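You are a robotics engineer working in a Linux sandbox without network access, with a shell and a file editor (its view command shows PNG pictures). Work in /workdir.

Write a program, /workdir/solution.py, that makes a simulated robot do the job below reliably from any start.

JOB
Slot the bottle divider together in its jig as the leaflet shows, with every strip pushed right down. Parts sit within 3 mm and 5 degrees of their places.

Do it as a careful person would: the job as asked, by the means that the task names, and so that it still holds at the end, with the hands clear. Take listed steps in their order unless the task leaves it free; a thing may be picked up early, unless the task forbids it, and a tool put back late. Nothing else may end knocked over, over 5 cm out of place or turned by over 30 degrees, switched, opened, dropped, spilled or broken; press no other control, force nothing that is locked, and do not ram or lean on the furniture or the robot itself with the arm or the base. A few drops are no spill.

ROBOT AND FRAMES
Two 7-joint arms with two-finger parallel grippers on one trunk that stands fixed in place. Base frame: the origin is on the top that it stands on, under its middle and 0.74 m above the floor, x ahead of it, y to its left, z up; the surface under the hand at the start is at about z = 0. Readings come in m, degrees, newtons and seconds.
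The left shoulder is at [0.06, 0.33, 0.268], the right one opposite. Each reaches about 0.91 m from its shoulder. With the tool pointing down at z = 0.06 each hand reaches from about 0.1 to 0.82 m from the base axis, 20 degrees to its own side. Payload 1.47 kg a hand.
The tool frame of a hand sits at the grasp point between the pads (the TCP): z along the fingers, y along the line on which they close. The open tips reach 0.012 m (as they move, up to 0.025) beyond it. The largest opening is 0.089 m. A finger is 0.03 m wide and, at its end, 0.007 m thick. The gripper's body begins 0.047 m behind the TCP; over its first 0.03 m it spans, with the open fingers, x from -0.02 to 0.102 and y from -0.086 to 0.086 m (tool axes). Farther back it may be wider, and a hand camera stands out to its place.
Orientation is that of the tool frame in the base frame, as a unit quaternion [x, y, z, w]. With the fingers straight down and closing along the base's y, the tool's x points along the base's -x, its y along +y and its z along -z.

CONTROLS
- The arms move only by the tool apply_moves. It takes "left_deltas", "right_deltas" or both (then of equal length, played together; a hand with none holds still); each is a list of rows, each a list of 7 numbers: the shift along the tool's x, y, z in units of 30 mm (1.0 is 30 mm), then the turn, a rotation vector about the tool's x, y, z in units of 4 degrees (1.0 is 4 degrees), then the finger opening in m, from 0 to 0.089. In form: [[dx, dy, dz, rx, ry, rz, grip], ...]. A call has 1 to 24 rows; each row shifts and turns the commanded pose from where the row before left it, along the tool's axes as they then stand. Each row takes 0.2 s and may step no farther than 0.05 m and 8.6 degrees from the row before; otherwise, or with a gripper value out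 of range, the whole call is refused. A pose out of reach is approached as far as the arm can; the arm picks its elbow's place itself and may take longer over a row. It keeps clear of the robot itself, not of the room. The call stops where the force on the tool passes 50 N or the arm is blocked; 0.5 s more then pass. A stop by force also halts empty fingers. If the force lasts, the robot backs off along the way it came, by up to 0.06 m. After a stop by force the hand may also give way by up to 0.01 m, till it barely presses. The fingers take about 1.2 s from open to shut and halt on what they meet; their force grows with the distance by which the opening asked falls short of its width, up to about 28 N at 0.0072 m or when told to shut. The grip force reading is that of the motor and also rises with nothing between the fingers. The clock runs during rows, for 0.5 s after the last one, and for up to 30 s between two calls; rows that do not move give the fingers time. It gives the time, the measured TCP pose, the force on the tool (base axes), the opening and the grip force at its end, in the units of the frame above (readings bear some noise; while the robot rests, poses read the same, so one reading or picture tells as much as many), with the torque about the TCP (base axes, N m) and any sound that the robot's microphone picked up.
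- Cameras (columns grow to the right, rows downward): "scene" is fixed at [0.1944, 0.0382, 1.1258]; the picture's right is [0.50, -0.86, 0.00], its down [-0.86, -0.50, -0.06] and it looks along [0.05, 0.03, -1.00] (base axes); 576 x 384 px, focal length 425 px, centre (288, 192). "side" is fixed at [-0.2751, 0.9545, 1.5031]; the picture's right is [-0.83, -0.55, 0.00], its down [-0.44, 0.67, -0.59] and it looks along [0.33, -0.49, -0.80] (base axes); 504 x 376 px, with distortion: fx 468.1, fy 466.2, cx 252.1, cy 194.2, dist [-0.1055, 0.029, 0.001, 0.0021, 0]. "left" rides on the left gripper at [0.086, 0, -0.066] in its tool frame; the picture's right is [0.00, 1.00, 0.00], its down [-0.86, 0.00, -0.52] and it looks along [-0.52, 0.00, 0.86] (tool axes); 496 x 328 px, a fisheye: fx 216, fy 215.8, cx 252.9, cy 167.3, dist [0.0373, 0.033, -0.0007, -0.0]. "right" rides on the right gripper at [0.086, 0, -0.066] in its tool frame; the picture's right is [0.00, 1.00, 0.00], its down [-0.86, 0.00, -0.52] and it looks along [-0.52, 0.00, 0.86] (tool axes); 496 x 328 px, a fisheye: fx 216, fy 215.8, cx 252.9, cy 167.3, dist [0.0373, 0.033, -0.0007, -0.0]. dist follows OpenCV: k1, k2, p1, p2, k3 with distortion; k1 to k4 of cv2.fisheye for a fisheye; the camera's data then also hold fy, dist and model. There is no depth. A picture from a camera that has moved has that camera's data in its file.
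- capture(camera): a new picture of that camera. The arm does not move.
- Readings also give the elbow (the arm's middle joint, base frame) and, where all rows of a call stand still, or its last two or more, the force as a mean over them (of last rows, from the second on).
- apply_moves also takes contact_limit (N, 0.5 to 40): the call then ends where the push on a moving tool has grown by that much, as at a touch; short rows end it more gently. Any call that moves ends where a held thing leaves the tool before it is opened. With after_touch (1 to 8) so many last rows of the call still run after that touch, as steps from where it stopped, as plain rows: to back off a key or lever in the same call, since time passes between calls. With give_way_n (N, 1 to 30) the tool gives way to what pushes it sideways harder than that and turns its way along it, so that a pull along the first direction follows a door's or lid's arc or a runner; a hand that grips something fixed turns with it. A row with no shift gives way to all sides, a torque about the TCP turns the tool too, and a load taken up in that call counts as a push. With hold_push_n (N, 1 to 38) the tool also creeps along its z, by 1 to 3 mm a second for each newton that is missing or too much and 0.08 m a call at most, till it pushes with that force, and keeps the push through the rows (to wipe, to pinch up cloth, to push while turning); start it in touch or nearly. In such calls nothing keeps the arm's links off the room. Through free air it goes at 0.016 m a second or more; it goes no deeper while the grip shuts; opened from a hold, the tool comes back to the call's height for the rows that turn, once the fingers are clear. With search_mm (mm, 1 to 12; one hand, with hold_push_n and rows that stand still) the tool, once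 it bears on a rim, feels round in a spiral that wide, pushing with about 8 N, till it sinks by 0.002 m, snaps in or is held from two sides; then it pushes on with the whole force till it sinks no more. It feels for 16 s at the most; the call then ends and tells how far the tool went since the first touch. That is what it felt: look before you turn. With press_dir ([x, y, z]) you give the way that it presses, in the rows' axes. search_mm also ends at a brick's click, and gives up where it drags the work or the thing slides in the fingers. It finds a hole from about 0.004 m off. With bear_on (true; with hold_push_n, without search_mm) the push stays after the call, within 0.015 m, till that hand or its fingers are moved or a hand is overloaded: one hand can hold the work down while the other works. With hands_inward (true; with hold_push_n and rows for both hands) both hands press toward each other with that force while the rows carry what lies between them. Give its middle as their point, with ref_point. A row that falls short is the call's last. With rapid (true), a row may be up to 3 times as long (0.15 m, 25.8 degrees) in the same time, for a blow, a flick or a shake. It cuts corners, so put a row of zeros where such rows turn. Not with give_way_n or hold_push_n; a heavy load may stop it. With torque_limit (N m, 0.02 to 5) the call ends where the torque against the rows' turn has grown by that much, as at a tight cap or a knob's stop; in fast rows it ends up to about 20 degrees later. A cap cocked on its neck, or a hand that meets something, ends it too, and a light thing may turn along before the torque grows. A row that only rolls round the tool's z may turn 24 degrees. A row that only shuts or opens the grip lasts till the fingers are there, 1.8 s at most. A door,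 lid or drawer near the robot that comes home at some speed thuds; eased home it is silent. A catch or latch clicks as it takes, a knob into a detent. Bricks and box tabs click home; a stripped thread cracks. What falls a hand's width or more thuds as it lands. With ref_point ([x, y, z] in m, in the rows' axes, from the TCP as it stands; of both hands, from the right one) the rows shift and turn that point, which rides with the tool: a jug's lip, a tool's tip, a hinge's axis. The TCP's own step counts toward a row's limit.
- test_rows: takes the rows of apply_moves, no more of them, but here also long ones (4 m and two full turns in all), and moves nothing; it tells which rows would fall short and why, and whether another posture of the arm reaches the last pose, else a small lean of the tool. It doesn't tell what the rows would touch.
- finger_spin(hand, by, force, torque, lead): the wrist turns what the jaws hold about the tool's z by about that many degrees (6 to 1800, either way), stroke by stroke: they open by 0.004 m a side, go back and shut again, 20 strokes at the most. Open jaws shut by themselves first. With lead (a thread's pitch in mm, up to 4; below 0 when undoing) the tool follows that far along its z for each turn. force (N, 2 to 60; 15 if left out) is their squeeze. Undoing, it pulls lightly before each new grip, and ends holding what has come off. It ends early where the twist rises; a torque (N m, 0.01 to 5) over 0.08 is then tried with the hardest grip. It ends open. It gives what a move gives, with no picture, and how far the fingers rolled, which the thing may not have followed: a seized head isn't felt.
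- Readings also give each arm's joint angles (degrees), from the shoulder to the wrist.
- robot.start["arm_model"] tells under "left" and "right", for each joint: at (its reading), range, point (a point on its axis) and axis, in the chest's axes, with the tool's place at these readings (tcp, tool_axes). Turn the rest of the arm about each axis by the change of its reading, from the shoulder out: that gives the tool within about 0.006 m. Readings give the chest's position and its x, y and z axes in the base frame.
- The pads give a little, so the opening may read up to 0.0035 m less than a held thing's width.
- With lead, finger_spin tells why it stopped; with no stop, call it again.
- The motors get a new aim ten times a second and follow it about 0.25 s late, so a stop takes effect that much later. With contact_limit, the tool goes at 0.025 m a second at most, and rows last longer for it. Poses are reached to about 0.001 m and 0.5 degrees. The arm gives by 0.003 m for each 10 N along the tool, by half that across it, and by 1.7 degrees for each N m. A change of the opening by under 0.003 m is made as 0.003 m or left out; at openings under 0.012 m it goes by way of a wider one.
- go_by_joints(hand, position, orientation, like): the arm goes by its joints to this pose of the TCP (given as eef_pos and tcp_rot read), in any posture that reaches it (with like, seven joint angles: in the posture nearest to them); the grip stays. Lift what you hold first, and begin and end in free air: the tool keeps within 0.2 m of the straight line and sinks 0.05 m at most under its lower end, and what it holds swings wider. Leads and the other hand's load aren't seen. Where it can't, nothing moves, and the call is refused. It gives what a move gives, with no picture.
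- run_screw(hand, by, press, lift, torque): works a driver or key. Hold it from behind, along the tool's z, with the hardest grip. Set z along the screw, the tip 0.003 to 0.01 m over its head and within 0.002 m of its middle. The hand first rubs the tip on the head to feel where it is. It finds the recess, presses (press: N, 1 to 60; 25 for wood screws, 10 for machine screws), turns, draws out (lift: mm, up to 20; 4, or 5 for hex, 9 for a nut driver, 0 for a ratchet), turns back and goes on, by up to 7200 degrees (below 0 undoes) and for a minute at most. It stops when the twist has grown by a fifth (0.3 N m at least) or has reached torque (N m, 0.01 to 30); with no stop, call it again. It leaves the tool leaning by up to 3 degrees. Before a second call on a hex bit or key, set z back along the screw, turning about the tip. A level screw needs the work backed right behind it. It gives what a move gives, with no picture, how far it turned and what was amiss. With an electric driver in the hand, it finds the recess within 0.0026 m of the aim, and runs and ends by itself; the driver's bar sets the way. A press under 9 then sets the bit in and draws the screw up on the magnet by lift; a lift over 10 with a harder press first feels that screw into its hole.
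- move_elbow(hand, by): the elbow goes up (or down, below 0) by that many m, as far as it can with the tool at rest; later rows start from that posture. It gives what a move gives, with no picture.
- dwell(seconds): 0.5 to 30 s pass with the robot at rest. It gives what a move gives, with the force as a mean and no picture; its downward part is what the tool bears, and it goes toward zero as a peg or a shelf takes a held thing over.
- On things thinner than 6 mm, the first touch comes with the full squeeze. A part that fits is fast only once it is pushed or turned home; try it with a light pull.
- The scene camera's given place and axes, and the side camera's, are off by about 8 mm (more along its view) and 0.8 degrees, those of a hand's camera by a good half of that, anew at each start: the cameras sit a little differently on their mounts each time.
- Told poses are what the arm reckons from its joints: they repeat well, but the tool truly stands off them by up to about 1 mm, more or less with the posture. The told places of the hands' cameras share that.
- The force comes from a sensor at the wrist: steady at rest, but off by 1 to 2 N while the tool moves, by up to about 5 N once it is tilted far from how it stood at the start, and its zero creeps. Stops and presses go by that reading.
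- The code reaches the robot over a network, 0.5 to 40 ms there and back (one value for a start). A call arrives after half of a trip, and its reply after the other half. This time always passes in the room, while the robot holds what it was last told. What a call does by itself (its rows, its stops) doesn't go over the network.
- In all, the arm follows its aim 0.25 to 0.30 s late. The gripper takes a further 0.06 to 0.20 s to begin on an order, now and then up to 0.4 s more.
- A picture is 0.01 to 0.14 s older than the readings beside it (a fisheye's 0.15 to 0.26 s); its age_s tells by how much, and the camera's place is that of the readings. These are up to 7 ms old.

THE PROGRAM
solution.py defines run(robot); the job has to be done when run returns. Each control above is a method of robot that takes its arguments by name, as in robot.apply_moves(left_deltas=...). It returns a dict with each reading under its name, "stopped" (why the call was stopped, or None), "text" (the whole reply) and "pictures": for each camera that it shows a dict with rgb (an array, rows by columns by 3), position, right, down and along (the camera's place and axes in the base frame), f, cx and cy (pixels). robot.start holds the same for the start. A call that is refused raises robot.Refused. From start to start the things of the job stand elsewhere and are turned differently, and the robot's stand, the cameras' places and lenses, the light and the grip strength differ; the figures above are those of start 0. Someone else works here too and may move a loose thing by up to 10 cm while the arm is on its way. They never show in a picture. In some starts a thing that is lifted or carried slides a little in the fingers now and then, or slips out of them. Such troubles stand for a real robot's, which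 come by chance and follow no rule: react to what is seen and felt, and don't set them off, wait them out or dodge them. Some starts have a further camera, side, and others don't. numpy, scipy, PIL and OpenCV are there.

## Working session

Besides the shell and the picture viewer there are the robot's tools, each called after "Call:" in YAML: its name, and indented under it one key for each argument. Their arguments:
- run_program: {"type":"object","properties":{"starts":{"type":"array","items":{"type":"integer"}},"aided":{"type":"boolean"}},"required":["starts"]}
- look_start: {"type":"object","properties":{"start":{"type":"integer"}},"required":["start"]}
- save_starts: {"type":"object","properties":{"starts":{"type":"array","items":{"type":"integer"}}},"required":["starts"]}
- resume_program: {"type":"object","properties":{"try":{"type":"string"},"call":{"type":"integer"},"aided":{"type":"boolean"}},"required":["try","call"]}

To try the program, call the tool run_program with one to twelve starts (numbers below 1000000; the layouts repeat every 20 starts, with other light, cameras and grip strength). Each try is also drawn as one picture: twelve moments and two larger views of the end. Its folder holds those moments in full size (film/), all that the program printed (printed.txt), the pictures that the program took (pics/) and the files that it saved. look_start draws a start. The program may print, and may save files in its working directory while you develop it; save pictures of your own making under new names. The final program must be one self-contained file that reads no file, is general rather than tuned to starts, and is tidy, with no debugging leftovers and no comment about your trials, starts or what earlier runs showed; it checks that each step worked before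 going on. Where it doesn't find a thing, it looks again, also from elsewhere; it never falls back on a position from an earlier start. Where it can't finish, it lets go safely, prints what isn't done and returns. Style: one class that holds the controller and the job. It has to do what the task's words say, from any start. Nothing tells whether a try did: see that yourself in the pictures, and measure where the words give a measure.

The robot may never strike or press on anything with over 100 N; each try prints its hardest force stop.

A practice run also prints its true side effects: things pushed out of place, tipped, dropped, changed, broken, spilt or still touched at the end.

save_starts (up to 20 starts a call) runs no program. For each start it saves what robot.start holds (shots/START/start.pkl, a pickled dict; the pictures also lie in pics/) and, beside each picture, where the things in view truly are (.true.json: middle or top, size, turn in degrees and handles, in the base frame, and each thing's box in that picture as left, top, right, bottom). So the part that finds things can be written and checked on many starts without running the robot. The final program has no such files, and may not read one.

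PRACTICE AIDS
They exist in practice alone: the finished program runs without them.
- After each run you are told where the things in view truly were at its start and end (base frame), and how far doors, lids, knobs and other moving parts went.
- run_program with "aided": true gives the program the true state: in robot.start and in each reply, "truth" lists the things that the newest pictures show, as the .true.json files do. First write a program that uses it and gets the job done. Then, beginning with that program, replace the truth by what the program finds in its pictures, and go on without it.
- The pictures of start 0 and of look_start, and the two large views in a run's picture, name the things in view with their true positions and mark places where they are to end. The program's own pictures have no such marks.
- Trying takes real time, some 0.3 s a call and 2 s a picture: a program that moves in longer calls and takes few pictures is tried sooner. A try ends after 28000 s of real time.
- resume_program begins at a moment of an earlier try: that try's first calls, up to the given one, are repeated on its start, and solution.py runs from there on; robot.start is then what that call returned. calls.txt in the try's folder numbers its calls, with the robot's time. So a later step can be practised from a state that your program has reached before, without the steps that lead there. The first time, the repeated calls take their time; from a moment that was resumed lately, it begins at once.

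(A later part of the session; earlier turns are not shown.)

```bash
cd /workdir && cat src/b_vision.py
```

```text
def make_view(picture, mount, gripper=None):
    """A picture with its camera; mount and tweak correct the place that the camera is told to have."""
    told = np.eye(4)
    axes = np.array([picture['right'], picture['down'], picture['along']], float).T
    told[:3, :3] = Rotation.from_matrix(axes).as_matrix()
    told[:3, 3] = picture['position']
    return SimpleNamespace(picture=picture, image=picture['rgb'].astype(np.float32), told=told, mount=mount,
                           tweak=SimpleNamespace(pose=np.eye(4)), masks=[gripper] if gripper else [],
                           edges=None, on_edge=None)


def eye_of(view):
    return view.told @ view.mount.pose @ view.tweak.pose


def to_pixels(view, local):
    """Pixels of points given in the camera's frame."""
    lens = view.picture
    x, y, z = local[..., 0], local[..., 1], local[..., 2]
    if lens.get('model') == 'fisheye':
        radius = np.sqrt(x * x + y * y) + 1e-9
        angle = np.arctan2(radius, z)
        square, k = angle * angle, lens['dist']
        scale = angle * (1 + square * (k[0] + square * (k[1] + square * (k[2] + square * k[3])))) / radius
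    else:
        depth = np.maximum(z, 1e-3)
        square, k = np.minimum((x * x + y * y) / depth ** 2, 2), lens.get('dist', (0, 0))
        scale = (1 + square * (k[0] + square * k[1])) / depth
    return np.stack([lens['cx'] + lens['f'] * x * scale, lens['cy'] + lens.get('fy', lens['f']) * y * scale], -1)


def project(view, points):
    return to_pixels(view, moved(inv(eye_of(view)), points))


def in_picture(view, pixels):
    rows, columns = view.image.shape[:2]
    x, y = pixels[..., 0], pixels[..., 1]
    inside = (x > 3) & (x < columns - 4) & (y > 3) & (y < rows - 4)
    if view.picture.get('model') == 'fisheye':
        inside &= np.hypot(x - view.picture['cx'], y - view.picture['cy']) < 0.51 * columns
    return inside


def look_up(view, table, pixels, *layer):
    """Values of a picture-sized table at the pixels; zero outside the picture."""
    inside = in_picture(view, pixels)
    x, y = (np.where(inside, pixels[..., i] + 0.5, 0).astype(np.intp) for i in (0, 1))
    return table[(*layer, y, x)] * inside


def colour_masks(view):
    """Where the picture shows the combs' blue, the strips' brown and the plate's white."""
    red, green, blue = cv2.GaussianBlur(view.image, (0, 0), 0.8).transpose(2, 0, 1) + 4
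    is_blue = (blue > 1.3 * red) & (blue > 1.15 * green)
    is_brown = (red > 1.3 * blue) & (red > 1.07 * green)
    is_white = (np.maximum(green, blue) < 1.12 * red) & ~is_brown & (green > 70)
    return {'blue': is_blue, 'brown': is_brown, 'white': is_white}


def direction_of(steps):
    return np.round(np.arctan2(steps[..., 1], steps[..., 0]) / np.pi * DIRECTIONS).astype(np.intp) % DIRECTIONS


def edge_pixels(image):
    """One mask for each direction, of the thinned edges that run about that way; soft shadows are left out."""
    y, x = np.indices(image.shape[:2], np.float32)
    v, u = np.indices((11, 11)) - 5
    strengths, ridges = [], []
    for angle in np.arange(DIRECTIONS) * np.pi / DIRECTIONS:
        cos, sin = float(np.cos(angle)), float(np.sin(angle))
        along, across = u * cos + v * sin, v * cos - u * sin
        kernel = across * np.exp(-0.5 * ((along / 1.8) ** 2 + (across / 0.8) ** 2))
        slope = cv2.filter2D(image, -1, kernel / (kernel * across).sum() / np.sqrt(3))
        strength = norm(slope, axis=2)
        beside = [cv2.remap(strength, x - side * sin, y + side * cos, cv2.INTER_LINEAR) for side in (-1, 1)]
        sharp = norm(slope - cv2.GaussianBlur(slope, (0, 0), 2), axis=2) > 1.2 + 0.2 * strength
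        strengths.append(strength)
        ridges.append(sharp & (strength >= np.maximum(*beside)))
    strongest = np.max(strengths, 0)
    found = np.take_along_axis(np.array(ridges), np.argmax(strengths, 0)[None], 0) & (strongest > 2.2)
    return found & (np.array(strengths) > 0.85 * strongest)


def edges_of(view):
    if view.edges is None:
        view.edges = edge_pixels(view.image)
    return view.edges


def nearness(edges, blur):
    """For each direction, a table that is 1 on those edges and fades within blur pixels."""
    gaps = [cv2.distanceTransform((~mask).astype(np.uint8), cv2.DIST_L2, 3) for mask in edges]
    return np.exp(-0.5 * (np.minimum(gaps, 5 * blur) / blur) ** 2).astype(np.float32)


def on_edge(view):
    if view.on_edge is None:
        view.on_edge = nearness(edges_of(view), 1.3) > 0.4
    return view.on_edge


def support(view, table, points, tangents):
    """The table's values for edge points, each in the direction that it has in the picture."""
    to_eye = inv(eye_of(view)).astype(np.float32)
    local = moved(to_eye, points.astype(np.float32))
    pixels = to_pixels(view, local)
    steps = to_pixels(view, local + EDGE_STEP * tangents.astype(np.float32) @ to_eye[:3, :3].T) - pixels
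    return look_up(view, table, pixels, direction_of(steps))


def support_of_poses(view, table, points, tangents, frames):
    """Mean support for a set of edge points in each of many poses."""
    means = []
    for batch in np.array_split(frames, len(frames) * len(points) // 200000 + 1):
        turns = batch[:, :3, :3].transpose(0, 2, 1)
        means.append(support(view, table, points @ turns + batch[:, None, :3, 3], tangents @ turns).mean(1))
    return np.concatenate(means)


def visible_edges(view, body, scene):
    """The body's edge points that the view shows: their numbers, pixels and steps along the edge."""
    points = moved(body.pose, body.shape.points)
    pixels = project(view, points)
    steps = project(view, points + EDGE_STEP * body.shape.tangents @ body.pose[:3, :3].T) - pixels
    index = np.flatnonzero(in_picture(view, pixels) & (norm(steps, axis=1) > 1))
    index = index[~hidden(eye_of(view)[:3, 3], points[index], scene + view.masks)]
    return index, pixels[index], steps[index]


def unexplained(view, edges, scene):
    """The edges that remain when those of the scene's bodies are taken away."""
    known = np.zeros(edges.shape, np.uint8)
    for body in scene:
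        _, pixels, steps = visible_edges(view, body, scene)
        strokes = np.round(np.stack([pixels - 0.6 * steps, pixels + 0.6 * steps], 1) * 16).astype(np.int32)
        ways = direction_of(steps)
        for way in range(DIRECTIONS):
            alike = (ways - way + 1) % DIRECTIONS < 3
            cv2.polylines(known[way], list(strokes[alike]), False, 1, 3, shift=4)
    return edges & (known == 0)


def match_edges(view, body, scene, radius):
    """Pairs the body's visible edge points with the colour steps within radius pixels of them."""
    index, pixels, steps = visible_edges(view, body, scene)
    if len(index) < 5:
        return None
    along = steps / norm(steps, axis=1, keepdims=True)
    across = along[:, ::-1] * (1, -1)
    offsets = np.arange(-radius - 2, radius + 2.1, 0.5)
    profile = 0
    for shift in (-1, 0, 1):
        spots = ((pixels + shift * along)[:, None] + offsets[:, None] * across[:, None]).astype(np.float32)
        profile = profile + cv2.remap(view.image, spots[..., 0], spots[..., 1], cv2.INTER_LINEAR) / 3
    slope = 2 * norm(gaussian_filter1d(profile, 1.0, axis=1, order=1), axis=2)
    before, here, after, offsets = slope[:, 2:-4], slope[:, 3:-3], slope[:, 4:-2], offsets[3:-3]
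    peaks = here * ((here >= before) & (here >= after)) * (1 - 0.6 * (offsets / (radius + 0.5)) ** 2)
    best = np.arange(len(index)), peaks.argmax(1)
    before, here, after = before[best], here[best], after[best]
    found = offsets[best[1]] + 0.25 * (before - after) / np.minimum(before - 2 * here + after, -1e-6)
    weight = np.minimum(here / 20, 1) ** 2 * (peaks[best] > 3)

    # An edge that has another one close beside it is measured less exactly.
    first, second = cKDTree(pixels).query_pairs(3.0, output_type='ndarray').T
    apart = np.abs(((pixels[first] - pixels[second]) * across[first]).sum(1))
    beside = (apart > 0.5) & (np.abs((along[first] * along[second]).sum(1)) > 0.8)
    weight[np.union1d(first[beside], second[beside])] *= 0.2
    return SimpleNamespace(view=view, body=body, points=body.shape.points[index], across=across, weight=weight,
                           pixels=pixels + found[:, None] * across)


def linearise(match):
    """A match's misfits in pixels, and how they change as the body or the camera moves."""
    to_eye = inv(eye_of(match.view)) @ match.body.pose
    local = moved(to_eye, match.points)

    def misfit(points):
        return ((to_pixels(match.view, points) - match.pixels) * match.across).sum(1)

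    errors = misfit(local)
    slope = np.stack([misfit(local + 1e-5 * axis) - errors for axis in np.eye(3)], 1) / 1e-5
    body_slope = slope @ to_eye[:3, :3]
    return errors, np.c_[body_slope, np.cross(match.points, body_slope)], -np.c_[slope, np.cross(local, slope)]


def fit(views, bodies, scene, free, radii):
    """Lays the bodies' edges on those in the views.

    free lists (thing, tolerances): bodies, camera mounts or views' tweaks whose pose may change.
    """
    anchors = [thing.pose.copy() for thing, _ in free]
    places = {id(thing): slice(6 * i, 6 * i + 6) for i, (thing, _) in enumerate(free)}
    stiffness = np.concatenate([tolerances for _, tolerances in free]) ** -2.0
    for radius in radii:
        matches = [match for view in views for body in bodies if (match := match_edges(view, body, scene, radius))]
        for _ in range(4):
            normal = np.diag(stiffness)
            pull = -stiffness * np.concatenate([between(old, thing.pose) for old, (thing, _) in zip(anchors, free)])
            for match in matches:
                errors, by_body, by_eye = linearise(match)
                weight = match.weight / (1 + (errors / max(0.35, radius / 4)) ** 2)
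                terms = [(places[id(thing)], slopes) for thing, slopes in
                         ((match.body, by_body), (match.view.mount, by_eye), (match.view.tweak, by_eye))
                         if id(thing) in places]
                for place, slopes in terms:
                    pull[place] -= slopes.T @ (weight * errors)
                    for other_place, other_slopes in terms:
                        normal[place, other_place] += slopes.T @ (other_slopes * weight[:, None])
            change = np.linalg.solve(normal, pull)
            for thing, _ in free:
                thing.pose = thing.pose @ from_vector(change[places[id(thing)]])


def agreement(views, body, scene):
    """The share of the body's visible edge points that lie on edges in the pictures, and their number."""
    hits = []
    for view in views:
        _, pixels, steps = visible_edges(view, body, scene)
        hits += list(look_up(view, on_edge(view), pixels, direction_of(steps)))
    return np.sum(hits) / max(len(hits), 1), len(hits)
```

```bash
cd /workdir && cat src/c_find.py
```

```text
def search_bench(area, cell, yaws, rate):
    """The best score and pose on the bench; rate scores a grid of spots that is turned with the pose."""
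    best = -np.inf, area
    for yaw in yaws:
        frame = area @ pose(yaw=yaw)
        spots = moved(frame, grid(centred(281, cell), centred(281, cell), [0])[:, :, 0])
        scores = rate(spots, frame[:3, 0])
        if scores.max() > best[0]:
            best = scores.max(), pose(*spots.reshape(-1, 3)[scores.argmax()], yaw=heading(frame))
    return best


def bands(cell, middles, width):
    """Weights that average over bands of the given width."""
    count = 2 * int((np.max(np.abs(middles)) + width) / cell) + 1
    inside = (np.abs(centred(count, cell)[:, None] - middles) <= width / 2).any(1)
    return inside / inside.sum()


def weigh(values, along, across):
    return cv2.sepFilter2D(values.astype(np.float32), -1, across, along, borderType=cv2.BORDER_CONSTANT)


def find_jig(views):
    """A score and the rough pose of the jig, from its two blue combs and the white plate between them."""
    cell, masks = 0.004, [colour_masks(view) for view in views]

    def share(colour, spots):
        pixels = [project(view, spots) for view in views]
        hits = sum(look_up(view, mask[colour], at) for view, mask, at in zip(views, masks, pixels))
        return hits / np.maximum(sum(in_picture(view, at) for view, at in zip(views, pixels)), 1)

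    def rate(spots, _):
        blue, along = share('blue', spots + (0, 0, 0.035)), bands(cell, [0], 0.215)
        combs = [weigh(blue, along, bands(cell, [side * 0.171], 0.04)) for side in (-1, 1)]
        plate = weigh(share('white', spots + (0, 0, DECK)), bands(cell, [0], 0.27), bands(cell, [0], 0.28))
        return np.cbrt(combs[0] * combs[1] * plate)

    return search_bench(pose(0.35), cell, np.arange(-40, 41, 2), rate)


def find_rack(views, kind, area):
    """A score and the rough pose of a full rack near the area's origin, from the top edges of its strips."""
    cell, tables = 0.002, [nearness(edges_of(view), 1.5) for view in views]
    outside = kind.slots[-1] + kind.slots[1] - kind.slots[0]

    def rate(spots, along):
        lines = np.mean([support(view, table, spots + (0, 0, TOP), along) for view, table in zip(views, tables)], 0)
        body, rows = bands(cell, [0], kind.length), bands(cell, kind.slots, 0.004)
        beyond = weigh(lines, bands(cell, [-kind.length / 2 - 0.02, kind.length / 2 + 0.02], 0.04), rows)
        beside = weigh(lines, body, bands(cell, [-outside, outside], 0.004))
        return weigh(lines, body, rows) - 0.3 * (beyond + beside)

    return search_bench(area, cell, np.arange(-20, 21), rate)


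def slide_into_place(views, body, scene, reach):
    """Moves a model along its x: the slots give a row of possible places, and the ends decide between them."""
    frames = body.pose @ np.array([pose(shift) for shift in np.arange(-reach, reach + 1e-6, 0.001)])
    crosswise = np.abs(body.shape.tangents[:, 0]) < 0.9
    scores = np.zeros(len(frames))
    for view in views:
        index = visible_edges(view, body, scene)[0]
        index = index[crosswise[index]]
        if len(index):
            scores += support_of_poses(view, nearness(edges_of(view), 1.2), body.shape.points[index],
                                       body.shape.tangents[index], frames)

    def merit(frame):
        body.pose = frame
        share, count = agreement(views, body, scene)
        return (share - 0.5) * count

    body.pose = max(frames[scores == maximum_filter(scores, 41)][:12], key=merit)


def fit_in_plane(views, strip, scene):
    """Fits a held strip that may have slid or turned between the pads."""
    rim = np.flatnonzero(strip.shape.points[:, 1] > 0)[::2]
    points, tangents = strip.shape.points[rim] * (1, 0, 1), strip.shape.tangents[rim]
    ways = np.array([pose(0, 0, z, pitch=pitch) for z, pitch in product(centred(21, 0.002), centred(31, 0.8))])
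    frames = (strip.pose @ ways[:, None] @ np.array([pose(x) for x in centred(15, 0.003)])).reshape(-1, 4, 4)
    scores = sum(support_of_poses(view, nearness(edges_of(view), 1.8), points, tangents, frames) for view in views)
    strip.pose = frames[scores.argmax()]
    free = [(strip, spread((5, 0.7, 5), (0.5, 3, 0.3)))]
    fit(views, [strip], scene, free, (3, 2))
    slide_into_place(views, strip, scene, 0.11)
    fit(views, [strip], scene, free, (2, 1.5))


def rays_of(view, pixels):
    """Unit rays, in the base frame, through pixels of a hand camera."""
    angles = np.linspace(0, 1.4, 200)
    lens = view.picture
    radii = to_pixels(view, np.c_[np.sin(angles), 0 * angles, np.cos(angles)])[:, 0] - lens['cx']
    offsets = (pixels - (lens['cx'], lens['cy'])) * (1, lens['f'] / lens.get('fy', lens['f'])) + 1e-6
    angle = np.interp(norm(offsets, axis=1), radii, angles)[:, None]
    return np.c_[unit(offsets) * np.sin(angle), np.cos(angle)] @ eye_of(view)[:3, :3].T


def sight_planes(view, edges, middle):
    """Normals of the planes through the eye that hold the longest straight edges near a spot."""
    y, x = np.nonzero(edges.any(0))
    angle = np.angle(edges[:, y, x].T @ np.exp(2j * np.pi * np.arange(DIRECTIONS) / DIRECTIONS)) / 2
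    pixels, eye = np.c_[x, y], eye_of(view)[:3, 3]
    rays = rays_of(view, pixels)
    normals = unit(np.cross(rays, rays_of(view, pixels + np.c_[np.cos(angle), np.sin(angle)])))
    spots = eye + rays * ((SEAT - eye[2]) / np.minimum(rays[:, 2:], -0.05))
    wanted = (norm((spots - middle)[:, :2], axis=1) < 0.4) & ~hidden(eye, spots, view.masks)
    rays, normals = rays[wanted].astype(np.float32), normals[wanted].astype(np.float32)
    if len(rays) < 20:
        return []
    first, second = np.random.default_rng(0).integers(len(rays), size=(2, 100000))
    planes = np.cross(rays[first], rays[second])
    apart, planes = norm(planes, axis=1) > 0.12, unit(planes)
    lined_up = np.minimum(*(np.abs((planes * normals[end]).sum(1)) for end in (first, second))) > 0.985
    planes = planes[apart & lined_up][:2500]
    members = (np.abs(planes @ rays.T) < 0.9 / view.picture['f']) & (np.abs(planes @ normals.T) > 0.97)
    found = []
    while len(found) < 12 and len(planes) and (counts := members.sum(1)).max() > 15:
        best = members[counts.argmax()].copy()
        found.append(np.linalg.svd(rays[best], full_matrices=False)[2][2].astype(float))
        members[:, best] = False
    return found


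def straight_edges(views, tables, planes, middle, length):
    """Poses, with x along them, of the straight edges of this length that the views agree on best."""
    eyes = [eye_of(view)[:3, 3] for view in views]
    sheets = [(i, normal) for i, normals in enumerate(planes) for normal in normals]
    pairs = [(a, b) for a, b in combinations(sheets, 2) if a[0] != b[0] and abs(a[1] @ b[1]) < 0.97]
    if not pairs:
        return []
    normals = np.array([[a[1], b[1]] for a, b in pairs])
    along = unit(np.cross(normals[:, 0], normals[:, 1]))
    levels = np.c_[[[normal @ eyes[i] for i, normal in pair] for pair in pairs], along @ middle]
    centres = np.linalg.solve(np.concatenate([normals, along[:, None]], 1), levels[..., None])[..., 0]
    points = centres[:, None] + centred(141, 0.005)[:, None] * along[:, None]
    evidence = np.mean([support(view, table, points, along[:, None]) for view, table in zip(views, tables)], 0)
    evidence[(points[..., 2] < -0.004) | (points[..., 2] > 0.2)] = -0.3
    scores = uniform_filter1d(evidence, round(length / 0.005), axis=1, mode='constant')
    found = []
    for line in np.argsort(-scores.max(1) * (np.abs(along[:, 2]) < 0.6))[:150]:
        centre = points[line, scores[line].argmax()]
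        ends = centre + np.outer([-length / 2, length / 2], along[line])
        if len(found) < 6 and all(np.abs(moved(inv(other), ends)[:, 1:]).max() > 0.006 for other in found):
            found.append(pose(*centre, pitch=-np.degrees(np.arcsin(along[line, 2])),
                              yaw=np.degrees(np.arctan2(along[line, 1], along[line, 0]))))
    return found


def poses_on_edge(views, tables, strip, edge):
    """Scores and poses of a strip that has one of its long edges on the given one, the best first."""
    rim = np.flatnonzero(strip.shape.points[:, 1] > 0)[::2]
    points, tangents = strip.shape.points[rim] * (1, 0, 1), strip.shape.tangents[rim]
    shifts = np.array([pose(shift) for shift in centred(41, 0.003)])
    found = []
    for side in (-1, 1):
        turns = np.array([edge @ pose(roll=roll) @ pose(z=-side * HEIGHT / 2) for roll in range(0, 360, 6)])
        on_line = side * points[:, 2] > HEIGHT / 2 - 0.001
        scores = 0
        for view, table in zip(views, tables):
            # Seen edge-on, all of a strip falls on that one line, which says nothing for the pose.
            face_on = np.minimum(np.abs(turns[:, :3, 1] @ unit(eye_of(view)[:3, 3] - edge[:3, 3])) / 0.35, 1)
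            line = support_of_poses(view, table, points[on_line], tangents[on_line], turns[0] @ shifts)
            rest = support_of_poses(view, table, points[~on_line], tangents[~on_line],
                                    (turns[:, None] @ shifts).reshape(-1, 4, 4)).reshape(len(turns), -1)
            scores += 0.4 * line + rest * face_on[:, None] ** 2
        found += [(scores[i, j], turns[i] @ shifts[j]) for i, j in np.argwhere(scores == maximum_filter(scores, 5))]
    return sorted(found, key=lambda candidate: -candidate[0])


def new_edges(view, scene):
    """Edges of something brown that the scene doesn't explain, but for those in close print."""
    edges = unexplained(view, edges_of(view), scene) & binary_dilation(colour_masks(view)['brown'], iterations=3)
    crowded = cv2.blur(edges.any(0).astype(np.float32), (15, 15)) > 0.27
    return edges & ~binary_dilation(crowded, iterations=4)


def find_strip(views, strip, scene, middle):
    """Fits the strip that the scene lacks, however it lies near a spot; returns the weight of the evidence."""
    news = [new_edges(view, scene) for view in views]
    tables = [nearness(edges, 1.8) for edges in news]
    planes = [sight_planes(view, edges, middle) for view, edges in zip(views, news)]
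    candidates = []
    for edge in straight_edges(views, tables, planes, middle, strip.kind.length):
        options = poses_on_edge(views, tables, strip, edge)[:80]
        candidates += islice((option for option in options
                              if clearance(make_body(strip.shape, option[1]), scene) > -0.006), 5)
    candidates.sort(key=lambda candidate: -candidate[0])

    def merit(frame):
        """Stretches of outline that lie on new edges count for a pose, those on no edge at all against it."""
        strip.pose, total = frame, 0
        for view, table in zip(views, tables):
            _, pixels, steps = visible_edges(view, strip, scene + [strip])
            apart = np.unique(pixels // 3, axis=0, return_index=True)[1]
            pixels, ways = pixels[apart], direction_of(steps[apart])
            total += np.sum(look_up(view, table, pixels, ways) > 0.6)
            total -= np.sum(~look_up(view, on_edge(view), pixels, ways))
        return total / len(views)

    def settled(frame, radii):
        strip.pose = frame
        fit(views, [strip], scene + [strip], [(strip, spread(10, 10))], radii)
        return strip.pose

    if not candidates:
        return 0
    strip.pose = best = max((settled(frame, (4, 2.5)) for _, frame in candidates[:12]), key=merit)
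    slide_into_place(views, strip, scene + [strip], 0.06)
    variants = [best] + [strip.pose @ way for way in (pose(), pose(0, THICK), pose(0, -THICK), pose(roll=180))]
    return merit(max((settled(frame, (2, 1.5)) for frame in variants), key=merit))


def tilt_of(frame):
    """Degrees by which a frame is rolled about its x from upright."""
    return np.degrees(np.arctan2(frame[2, 1], frame[2, 2]))


def in_line(hold):
    """A strip's pose in the hand, put exactly into the plane between the pads."""
    along = unit(hold[:3, 0] * (1, 0, 1))
    normal = np.array([0, np.sign(hold[1, 1]), 0])
    frame = pose(hold[0, 3], 0, hold[2, 3])
    frame[:3, :3] = np.c_[along, normal, np.cross(along, normal)]
    return frame


def face_grips(side, cost):
    """Grips by the faces, over the edge at the top of the side frame; held is the tool once the strip is in line."""
    reach, tilt = finger_reach(THICK), tilt_of(side)
    for along, overlap, lean, aside, opening in product(CELLS, (0.036, 0.027, 0.02, 0.014), centred(7, 11),
                                                        (0, -0.004, 0.004), (GAP, 0.013, 0.03)):
        if abs(tilt + lean) < min(60, abs(tilt) + 12):
            yield SimpleNamespace(
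                tool=side @ pose(along, aside, (HEIGHT - overlap) / 2, roll=lean) @ pose(z=reach - overlap / 2) @ DOWN,
                held=side @ pose(along, 0, HEIGHT / 2 - overlap + reach) @ DOWN, opening=opening, width=THICK,
                cost=cost + max(abs(tilt + lean) - 20, 0) / 30 + abs(lean) / 25 + 50 * (0.036 - overlap)
                + 100 * abs(aside) + 8 * abs(along) + 0.3 * (opening != GAP))


def edge_grips(side, cost):
    """Grips across the whole width, over the face at the top of the side frame."""
    tilt = tilt_of(side)
    for along, depth, lean, margin in product(centred(13, 0.0075), (0.008, 0.001), centred(5, 10), (0.011, 0.007)):
        width, drop = HEIGHT * np.cos(np.radians(lean)), HEIGHT / 2 * abs(np.sin(np.radians(lean)))
        tool = side @ pose(along, roll=lean) @ pose(z=finger_reach(width + margin) + THICK / 2 - drop - depth) @ DOWN
        if abs(tilt + lean) < min(45, abs(tilt) + 12):
            yield SimpleNamespace(tool=tool, held=tool, opening=width + margin, width=width,
                                  cost=cost + abs(tilt + lean) / 60 + abs(lean) / 15 + 20 * abs(along)
                                  + 0.5 * (depth < 0.005) + 0.3 * (margin < 0.01))


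def room_for(grip, strip, obstacles):
    """The least room, up to 3 mm, that the gripper has on its way in and as it shuts."""
    checks = [(grip.opening, back, obstacles + [strip]) for back in (0, 0.025, 0.05)]
    if grip.width == THICK:
        checks += [(opening, 0, obstacles) for opening in (grip.opening / 2, THICK)]
    room = 0.003
    for opening, back, bodies in checks:
        gripper = make_body(gripper_shape(round(opening, 3)), grip.tool @ pose(z=-back))
        room = clearance(gripper, bodies, room)
        if room < 0.001:
            break
    return room


def plan_grip(strip, obstacles, luck=0.0):
    """The best grip for which there is room, or None; luck varies the choice after a failure."""
    grips = [*face_grips(strip.pose, 0), *face_grips(strip.pose @ pose(roll=180), 3),
             *edge_grips(strip.pose @ pose(roll=90), 2.5), *edge_grips(strip.pose @ pose(roll=-90), 2.5)]
    for grip, chance in zip(grips, np.random.random(len(grips))):
        grip.cost += luck * chance
    best = None
    for grip in sorted(grips, key=lambda grip: grip.cost):
        if best and grip.cost > best.cost:
            break
        room = room_for(grip, strip, obstacles)
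        grip.cost += 700 * (0.003 - room)
        if room >= 0.001 and (not best or grip.cost < best.cost):
            best = grip
    return best
```

```bash
cd /workdir && cat src/d_job.py
```

```text
class Divider:
    """Controls both arms and puts the divider together."""

    def __init__(self, robot):
        self.robot = robot
        self.readings = robot.start
        self.aims = {hand: self.tool(hand) for hand in HANDS}
        self.grips = {hand: min(self.opening(hand), 0.089) for hand in HANDS}
        self.mounts = {hand: SimpleNamespace(pose=np.eye(4)) for hand in HANDS}
        self.jig = make_body(jig_shape(), pose(0.3))
        self.racks = {}
        self.strips = []
        self.held = None

    # Moving

    def tool(self, hand):
        frame = pose(*self.readings[hand + '_eef_pos'])
        frame[:3, :3] = Rotation.from_quat(self.readings[hand + '_tcp_rot']).as_matrix()
        return frame

    def opening(self, hand):
        return self.readings[hand + '_opening']

    def rows(self, hand, way, step):
        """Rows that shift the tool in a straight line while they turn it."""
        count = int(max(norm(way[:3]) / step, np.degrees(norm(way[3:])) / 8)) + 1
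        shifts = Rotation.from_rotvec(np.outer(np.arange(count) / count, -way[3:])).apply(way[:3] / count)
        return [[*shift / 0.03, *np.degrees(way[3:]) / count / 4, self.grips[hand]] for shift in shifts]

    def move(self, hand, target, step=0.04, touch=None, rest=0):
        """Moves the tool in a straight line. With touch (N) it ends at a contact, and tells whether it did."""
        if norm(between(self.aims[hand], target)[3:]) > 2.5:
            self.move(hand, pose(*self.aims[hand][:3, 3], yaw=80 * SIDE[hand]) @ DOWN)
        start, way = self.aims[hand], between(self.aims[hand], target)
        rows = self.rows(hand, way, step) + [[0] * 6 + [self.grips[hand]]] * rest
        limits = {'contact_limit': touch} if touch else {}
        for first in range(0, len(rows), 24):
            batch = np.array(rows[first:first + 24], float).tolist()
            self.readings = self.robot.apply_moves(**{hand + '_deltas': batch}, **limits)
            if self.readings['stopped'] and touch:
                share = between(start, self.tool(hand))[:3] @ way[:3] / (way[:3] @ way[:3])
                self.aims[hand] = start @ from_vector(share * way)
                return True
            if self.readings['stopped']:
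                self.aims[hand] = self.tool(hand)
                raise Setback(self.readings['stopped'].split(';')[0])
        error = between(target, self.tool(hand))
        if norm(error[:3]) > 0.015 or norm(error[3:]) > 0.1:
            self.aims[hand] = self.tool(hand)
            raise Setback(f'the {hand} arm fell short of its target')
        self.aims[hand] = target @ from_vector(error * (0.4 if rest else 0))
        return False

    def approach(self, hand, target):
        """Comes down on the target in stages, each of which takes out the error that the last one left."""
        for height in (0.012, 0.006, 0):
            self.move(hand, pose(z=height) @ target)
            self.aims[hand] = self.tool(hand)

    def set_grip(self, hand, opening):
        self.grips[hand] = float(opening)
        self.readings = self.robot.apply_moves(**{hand + '_deltas': [[0] * 6 + [self.grips[hand]]] * 3})

    def travel(self, hand, target, rest=0):
        """Goes to the target over the top of the work."""
        if self.aims[hand][2, 3] < TRAVEL_HEIGHT - 0.005:
            self.move(hand, at_height(self.aims[hand], TRAVEL_HEIGHT))
        self.move(hand, target, rest=rest)

    def over_jig(self, x, y, z, yaw=0.0):
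        return self.jig.pose @ pose(x, y, z, yaw=yaw) @ DOWN

    def park(self, hand):
        spot = self.over_jig(0, 0.36 * SIDE[hand], 0.26)
        if norm(between(self.aims[hand], spot)) > 0.01:
            self.travel(hand, spot)

    @staticmethod
    def facing(hand, frame, offset):
        """Of a strip's two ways round, the one for which the tool, at this offset from it, suits the wrist."""
        return max((frame, frame @ pose(yaw=180)),
                   key=lambda way: np.cos(np.radians(heading(way @ offset @ DOWN) - 55 * SIDE[hand])))

    # Looking

    def scene(self, without=None):
        return [self.jig, *self.racks.values(),
                *(strip for strip in self.strips if strip.state != 'lost' and strip is not without)]

    def gripper(self, hand, tool=None, opening=None):
        opening = self.opening(hand) if opening is None else opening
        return make_body(gripper_shape(round(opening, 3)), self.tool(hand) if tool is None else tool)

    def view_of(self, camera, picture):
        if camera in HANDS:
            return make_view(picture, self.mounts[camera], self.gripper(camera))
        return make_view(picture, SimpleNamespace(pose=np.eye(4)))

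    def capture(self, camera):
        return self.view_of(camera, self.robot.capture(camera=camera)['pictures'][camera])

    def look(self, hand, tool):
        self.travel(hand, tool, rest=2)
        return self.capture(hand)

    def survey(self):
        """Finds jig, racks and strips; while they aren't all found it looks again from elsewhere."""
        views = [self.view_of(*shown) for shown in self.robot.start['pictures'].items()]
        for hand in HANDS:
            self.set_grip(hand, GAP)
        for attempt, x in enumerate((0.3, 0.36, 0.24, 0.3)):
            try:
                score, frame = find_jig(views)
                if score < 0.45:
                    raise Setback('the jig is not in sight')
                self.jig.pose = frame
                return self.find_racks(self.calibrate(0.015 * attempt))
            except Setback as setback:
                print(f'Looking again: {setback}.')
                views = [self.look(hand, pose(x, 0.25 * SIDE[hand], 0.36) @ DOWN) for hand in HANDS]
                views.append(self.capture('scene'))
        raise Setback('jig and racks were not found')

    def calibrate(self, offset):
        """Views the jig from several sides, to fit both its pose and the mounts of the hand cameras."""
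        views = []
        self.park('right')
        for hand in HANDS:
            self.mounts[hand].pose = np.eye(4)
            for x, y, z, yaw in ((0.04, 0.08, 0.27, 0), (0, 0, 0.25, 90), (0, 0.07, 0.15, 90), (0.02, -0.06, 0.16, 0),
                                 (0.04, 0.24, 0.2, 0), (0.02, 0.38, 0.27, 0)):
                views.append(self.look(hand, self.over_jig(x - offset, y * SIDE[hand], z + offset, yaw * SIDE[hand])))
        free = [(self.jig, spread((20, 20, 0.01), (0.001, 0.001, 5)))]
        free += [(mount, spread(6, 0.6)) for mount in self.mounts.values()]
        fit(views, [self.jig], [self.jig], free, (14, 10, 8, 6, 4, 3, 3))
        fit(views, [self.jig], [self.jig], free + [(view.tweak, spread(0.4, 0.06)) for view in views], (2, 1.5))
        if agreement(views, self.jig, [self.jig])[0] < 0.55:
            raise Setback('the jig does not match the pictures')
        return views

    def match_rack(self, kind, hand, views):
        """How well a full rack of this kind matches what the hand saw on its side of the jig, and that rack."""
        views = [view for view in views if view.mount is self.mounts[hand]][-2:]
        rack = make_body(kind.rack_shape, np.eye(4), hand=hand, slots=[pose(0, y * SIDE[hand], SEAT) for y in kind.slots])
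        full = make_body(joined([rack, *(make_body(kind.shape, slot) for slot in rack.slots)]),
                         find_rack(views, kind, self.jig.pose @ pose(y=0.35 * SIDE[hand]))[1])
        slide_into_place(views, full, [self.jig, full], 0.02)
        fit(views, [full], [self.jig, full], [(full, spread((5, 3, 0.01), (0.001, 0.001, 1)))], (3, 2, 1.5))
        rack.pose = full.pose
        return agreement(views, full, [self.jig, full])[0], rack

    def find_racks(self, views):
        self.racks, self.strips = {}, []
        for kind in (LONG, SHORT):
            share, rack = max((self.match_rack(kind, hand, views) for hand in HANDS), key=lambda match: match[0])
            if share < 0.55:
                raise Setback(f'the rack of {kind.name} strips is not in sight')
            self.racks[kind.name] = rack
            self.strips += [make_body(kind.shape, rack.pose @ slot, kind=kind, state='racked', place=None)
                            for slot in rack.slots]

    def sight(self, hand, strip):
        """Fits the model of a strip that should stand upright in a slot; tells whether it is there."""
        expected = strip.pose
        across = self.facing(hand, expected @ pose(yaw=90), DOWN)
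        for x, y, z in ((0, 0, 0.17), (-0.03, 0.02, 0.2), (0.03, -0.02, 0.16)):
            strip.pose = expected
            views = [self.look(hand, across @ pose(x, y, z - SEAT) @ DOWN)]
            slide_into_place(views, strip, self.scene(), 0.11)
            free = [(strip, spread((3, 0.5, 0.3), (0.5, 0.1, 0.2))), (views[0].tweak, spread(0.4, 0.06))]
            fit(views, [strip], self.scene(), free, (2, 1.5))
            share, count = agreement(views, strip, self.scene())
            if share > 0.68 and count > 60:
                return True
        strip.pose = expected
        return False

    def look_round(self, hand, frame):
        """Views, from both sides and from above, of a strip that lies about so."""
        self.park(OTHER[hand])
        flat = self.facing(hand, pose(*frame[:2, 3], yaw=heading(frame)), DOWN)
        across = self.facing(hand, flat @ pose(yaw=90), DOWN)
        tools = [flat @ pose(-0.04, y, 0.23) for y in (0.15, 0.06, -0.06, -0.15)]
        tools += [across @ pose(x, y, 0.22) for x, y in ((-0.03, 0.05), (0.07, -0.05))]
        return [self.look(hand, self.within_bounds(hand, tool) @ DOWN) for tool in tools]

    def within_bounds(self, hand, frame):
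        """The frame, shifted to where the hand is in reach and clear of trunk, leaflet and the other hand."""
        x, y, z = moved(inv(self.jig.pose), frame[:3, 3])
        spot = moved(self.jig.pose, np.array([min(x, 0.14), SIDE[hand] * np.clip(SIDE[hand] * y, -0.17, 0.52), z]))
        return pose(*(np.maximum(spot, (0.2, -1, 0)) - frame[:3, 3])) @ frame

    def hand_for(self, strip, frame):
        """The hand beside the strip's rack, unless the frame lies well over on the other side."""
        hand = self.racks[strip.kind.name].hand
        return hand if SIDE[hand] * moved(inv(self.jig.pose), frame[:3, 3])[1] > -0.1 else OTHER[hand]

    def search(self, strip):
        """Looks for a strip where it was last, then all over the bench."""
        scene = self.scene(without=strip)
        elsewhere = [self.jig.pose @ pose(x, y) for y in (0, 0.22, -0.22, 0.44, -0.44) for x in (-0.05, 0.1)]
        for frame in [strip.pose] + sorted(elsewhere, key=lambda spot: norm(spot[:3, 3] - strip.pose[:3, 3])):
            views = self.look_round(self.hand_for(strip, frame), frame)
            if find_strip(views, strip, scene, frame[:3, 3]) < 15:
                continue
            if norm((strip.pose - frame)[:2, 3]) > 0.03 or abs(strip.pose[:3, 0] @ frame[:3, 0]) < 0.95:
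                views += self.look_round(self.hand_for(strip, strip.pose), strip.pose)
                find_strip(views, strip, scene, strip.pose[:3, 3])
            if agreement(views, strip, scene + [strip])[0] > 0.7:
                return
        raise Setback(f'a {strip.kind.name} strip is nowhere to be seen')

    def inspect(self, hand, strip, hold):
        """Shows the held strip to the other hand's camera; returns its pose in the hand as seen."""
        watcher, shown = OTHER[hand], self.jig.pose @ pose(0.02, 0, 0.19)
        self.carry(hand, self.facing(hand, shown, inv(hold)) @ inv(hold))
        for x, y, z in ((-0.04, 0.2, 0.07), (-0.01, 0.22, 0.1)):
            views = [self.look(watcher, shown @ pose(x, y * SIDE[watcher], z, roll=-35 * SIDE[watcher]) @ DOWN)]
            self.check_hold(hand)
            scene, expected = [strip, self.gripper(hand)], self.tool(hand) @ hold
            strip.pose = expected
            fit_in_plane(views, strip, scene)
            if agreement(views, strip, scene)[0] > 0.7:
                hold = inv(self.tool(hand)) @ strip.pose
                break
        self.park(watcher)
        return in_line(hold)

    # Handling strips

    def check_hold(self, hand):
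        if self.opening(hand) < self.grips[hand] + 0.0015:
            raise Setback('the strip is not in the fingers')

    def carry(self, hand, target, step=0.04, touch=None):
        touched = self.move(hand, target, step, touch)
        self.check_hold(hand)
        return touched

    def obstacles(self, strip):
        """All that the gripper must keep clear of, with the room that the trunk and the leaflet take up."""
        return self.scene(without=strip) + [make_body(TRUNK, np.eye(4)), make_body(LEAFLET, self.jig.pose)]

    def reach_in(self, hand, tool, opening, beyond=0.0):
        """Brings the fingers along their own line to the tool pose, or as far beyond it as nothing is met."""
        start = tool @ pose(z=-0.055)
        self.grips[hand] = float(opening)
        self.travel(hand, at_height(start, max(start[2, 3], TRAVEL_HEIGHT + 0.03 * (tool[2, 2] > -0.98))), rest=1)
        if abs(self.opening(hand) - opening) > 0.003:
            self.set_grip(hand, opening)
        self.move(hand, start, 0.02, rest=2)
        touched = self.move(hand, tool @ pose(z=beyond), 0.004, touch=6)
        if between(tool, self.tool(hand))[2] < -0.003:
            raise Setback('the fingers met something on their way in')
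        return touched

    def take(self, hand, strip, luck):
        """Grips the strip as it lies and lifts it clear; returns its pose in the hand."""
        strip.pose = self.facing(hand, strip.pose, DOWN)
        if strip.state == 'racked':
            tool = strip.pose @ pose(strip.kind.grip_at, 0, GRIP_HEIGHT) @ DOWN
            grip = SimpleNamespace(tool=tool, held=tool, opening=GAP, width=THICK)
        elif not (grip := plan_grip(strip, self.obstacles(strip), luck)):
            raise Setback('there was no room to grip the strip')
        by_edges = grip.width > THICK
        if self.reach_in(hand, grip.tool, grip.opening, 0.005 * by_edges) and by_edges:
            # The tips come forward as the fingers shut.
            self.move(hand, self.aims[hand] @ pose(z=finger_reach(grip.opening) - finger_reach(grip.width) + 0.0007))
        self.set_grip(hand, max(grip.width - 0.009, 0))
        self.check_hold(hand)
        hold = inv(self.tool(hand)) @ grip.tool @ inv(grip.held) @ strip.pose
        hold = pose(y=-hold[1, 3]) @ hold if by_edges else in_line(hold)
        self.held = SimpleNamespace(hand=hand, hold=hold)
        if strip.state != 'racked' and self.carry(hand, self.aims[hand] @ pose(z=-0.025), touch=20):
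            raise Setback('the strip is caught')
        lowest = moved(self.aims[hand] @ hold, strip.shape.points)[:, 2].min()
        self.carry(hand, pose(z=CARRY_HEIGHT - lowest + 0.015 * (strip.state != 'racked')) @ self.aims[hand])
        return hold

    def hand_over(self, giver, strip, hold):
        """Passes a strip that is held by its edges or upside down to the other hand, which takes it upright."""
        taker, upside_down = OTHER[giver], hold[2, 2] > 0.7
        frame = self.jig.pose @ pose(0.02, 0, 0.25, roll=SIDE[giver] * (90 if upside_down else 45))
        frame = max((frame, frame @ pose(yaw=180)), key=lambda way: (way @ inv(hold))[:3, 2] @ (0, -SIDE[giver], -1)
                    - 0.1 * (way @ inv(hold))[0, 0])
        self.carry(giver, pose(*(frame @ inv(hold))[:3, 3] - self.aims[giver][:3, 3]) @ self.aims[giver])
        self.carry(giver, frame @ inv(hold))
        strip.pose = self.facing(taker, self.tool(giver) @ hold, DOWN)
        taken = (inv(strip.pose) @ self.tool(giver))[0, 3]
        along = next(cell for cell in (*CELLS, 0.1, -0.1) if abs(cell - taken) > 0.064)
        tool = strip.pose @ pose(along, 0, GRIP_HEIGHT) @ DOWN
        self.grips[taker] = 0.04
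        self.travel(taker, tool @ pose(z=-0.14))
        self.check_hold(giver)
        self.reach_in(taker, tool, 0.04)
        self.set_grip(taker, 0)
        self.check_hold(taker)
        hold = in_line(inv(self.tool(taker)) @ strip.pose)
        self.held = SimpleNamespace(hand=taker, hold=hold)
        self.set_grip(giver, 0.04 if upside_down else 0.089)
        self.move(giver, self.aims[giver] @ pose(z=-0.1))
        self.grips[giver] = GAP
        self.park(giver)
        self.check_hold(taker)
        return taker, hold

    def lower_into(self, hand, tool, height):
        """Lowers the held strip from this height, letting the slots guide it; returns how high it stays."""
        self.approach(hand, pose(z=height) @ tool)
        line = tool
        for force in (6, 8, 10, 12):
            before = height
            self.carry(hand, pose(z=-0.004) @ line, 0.004, touch=force)
            height = self.tool(hand)[2, 3] - tool[2, 3]
            if height < 0.0015 or before - height < 0.0007 and force > 8:
                break
            pushed_aside = (self.tool(hand) - line)[:2, 3]
            line = pose(*(1.3 * pushed_aside)) @ line
        return height

    def insert(self, hand, strip, hold):
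        """Carries the strip to its place, lowers it in and lets go. If it won't go in, its hold is measured anew."""
        for last_try in (False, True):
            tool = self.facing(hand, strip.place, inv(hold)) @ inv(hold)
            above = pose(z=CARRY_HEIGHT - DECK) @ tool
            self.carry(hand, above)
            height = self.lower_into(hand, tool, 0.05 if strip.kind is LONG else 0.082)
            if height < 0.009 or last_try:
                break
            self.carry(hand, above, 0.02)
            hold = self.held.hold = self.inspect(hand, strip, hold)
        self.set_grip(hand, GAP)
        self.held, strip.pose = None, pose(z=max(height - 0.009, 0)) @ strip.place
        self.move(hand, pose(z=0.06) @ self.aims[hand])
        if height > 0.02:
            raise Setback('the strip did not go in')

    def press_home(self, hand, strip):
        """Pushes the strip down with shut fingers and tells by their height whether it is right down."""
        tips = pose(PITCH / 2 - strip.kind.grip_at, 0, HEIGHT / 2 + finger_reach(0), yaw=20 * SIDE[hand])
        tool = self.facing(hand, strip.place, DOWN) @ tips @ DOWN
        self.travel(hand, pose(z=0.035 + max(strip.pose[2, 3] - SEAT, 0)) @ tool)
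        self.set_grip(hand, 0)
        for force in (6, 15):
            touched = self.move(hand, pose(z=-0.008) @ tool, 0.004, touch=force)
            height = self.tool(hand)[2, 3] - tool[2, 3]
            if height < 0.0015:
                break
        self.move(hand, pose(z=0.04) @ self.aims[hand])
        self.grips[hand] = GAP
        return touched and abs(height) < 0.002

    def confirm(self, hand, strip):
        """Checks by touch and by sight that the strip sits in its place."""
        pressed = self.press_home(hand, strip)
        strip.pose, strip.state = strip.place, 'seated'
        if not (pressed and self.sight(hand, strip) and norm((strip.pose - strip.place)[:3, 3]) < 0.003):
            raise Setback('the strip is not right down in its place')

    # The job

    def free_places(self, strip):
        """The places that are left for this sort of strip, the farthest from its rack or from the robot first."""
        order = -1 if strip.kind is LONG else -SIDE[self.racks[strip.kind.name].hand]
        taken = [other.place for other in self.strips if other.state == 'seated' and other is not strip]
        places = [self.jig.pose @ place for place in strip.kind.places[::order]]
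        return [place for place in places if not any(np.allclose(place, other) for other in taken)]

    def note_where(self, strip):
        """Tells a found strip that stands in a slot of its rack, or has gone into a place, from one that is loose."""
        def offsets(frame):
            ends = moved(inv(frame) @ strip.pose, grid([-0.1, 0.1], [0], [-HEIGHT / 2, HEIGHT / 2]).reshape(-1, 3))
            return abs(ends[:, 0].mean()), np.abs(ends[:, 1]).max(), np.abs(ends[:, 2] - np.tile([-1, 1], 2) * HEIGHT / 2).max()

        strip.state, rack = 'loose', self.racks[strip.kind.name]
        for slot in rack.pose @ np.array(rack.slots):
            if np.all(np.less(offsets(slot), (0.11, 0.003, 0.003))):
                strip.state, strip.pose = 'racked', slot @ pose((inv(slot) @ strip.pose)[0, 3])
        for place in self.free_places(strip):
            if np.all(np.less(offsets(place), (0.004, 0.003, 0.003))):
                strip.state, strip.place = 'placed', place

    def make_safe(self, strip):
        """After a setback: sets down what is still held, frees the fingers and notes where the strip was last."""
        if self.held:
            hand, hold = self.held.hand, self.held.hold
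            if self.opening(hand) > self.grips[hand] + 0.0015:
                self.move(hand, at_height(self.aims[hand], 0.02), touch=4)
            self.held, strip.pose = None, self.tool(hand) @ hold
        for hand in HANDS:
            if not 0.01 < self.grips[hand] < 0.05:
                self.set_grip(hand, min(self.grips[hand] + GAP, 0.089))
            if self.aims[hand][2, 3] < TRAVEL_HEIGHT:
                self.move(hand, self.aims[hand] @ pose(z=-0.05))
            self.grips[hand] = GAP
        strip.state = 'lost'

    def set_in(self, strip, luck):
        """Brings one strip from wherever it is into a place of the jig."""
        hand = self.racks[strip.kind.name].hand
        if strip.state == 'racked':
            self.park(OTHER[hand])
            if not self.sight(hand, strip):
                strip.state = 'lost'
        if strip.state == 'lost':
            self.search(strip)
            self.note_where(strip)
            if strip.state == 'racked' and not self.sight(hand, strip):
                strip.state = 'loose'
            hand = self.hand_for(strip, strip.pose)
            self.park(OTHER[hand])
        if strip.state != 'placed':
            hold = self.take(hand, strip, luck)
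            if hold[2, 2] > -0.8:
                hand, hold = self.hand_over(hand, strip, hold)
            if strip.state == 'loose':
                hold = self.held.hold = self.inspect(hand, strip, hold)
            strip.place = self.free_places(strip)[0]
            self.insert(hand, strip, hold)
        self.confirm(hand, strip)

    def work(self):
        self.survey()
        for strip in self.strips:
            for attempt in range(8):
                try:
                    self.set_in(strip, luck=min(attempt // 2, 2))
                    break
                except Setback as setback:
                    print(f'Setback with a {strip.kind.name} strip: {setback}.')
                    self.make_safe(strip)
            else:
                raise Setback(f'a {strip.kind.name} strip could not be put in')
        for hand in HANDS:
            self.park(hand)


def run(robot):
    Divider(robot).work()
```

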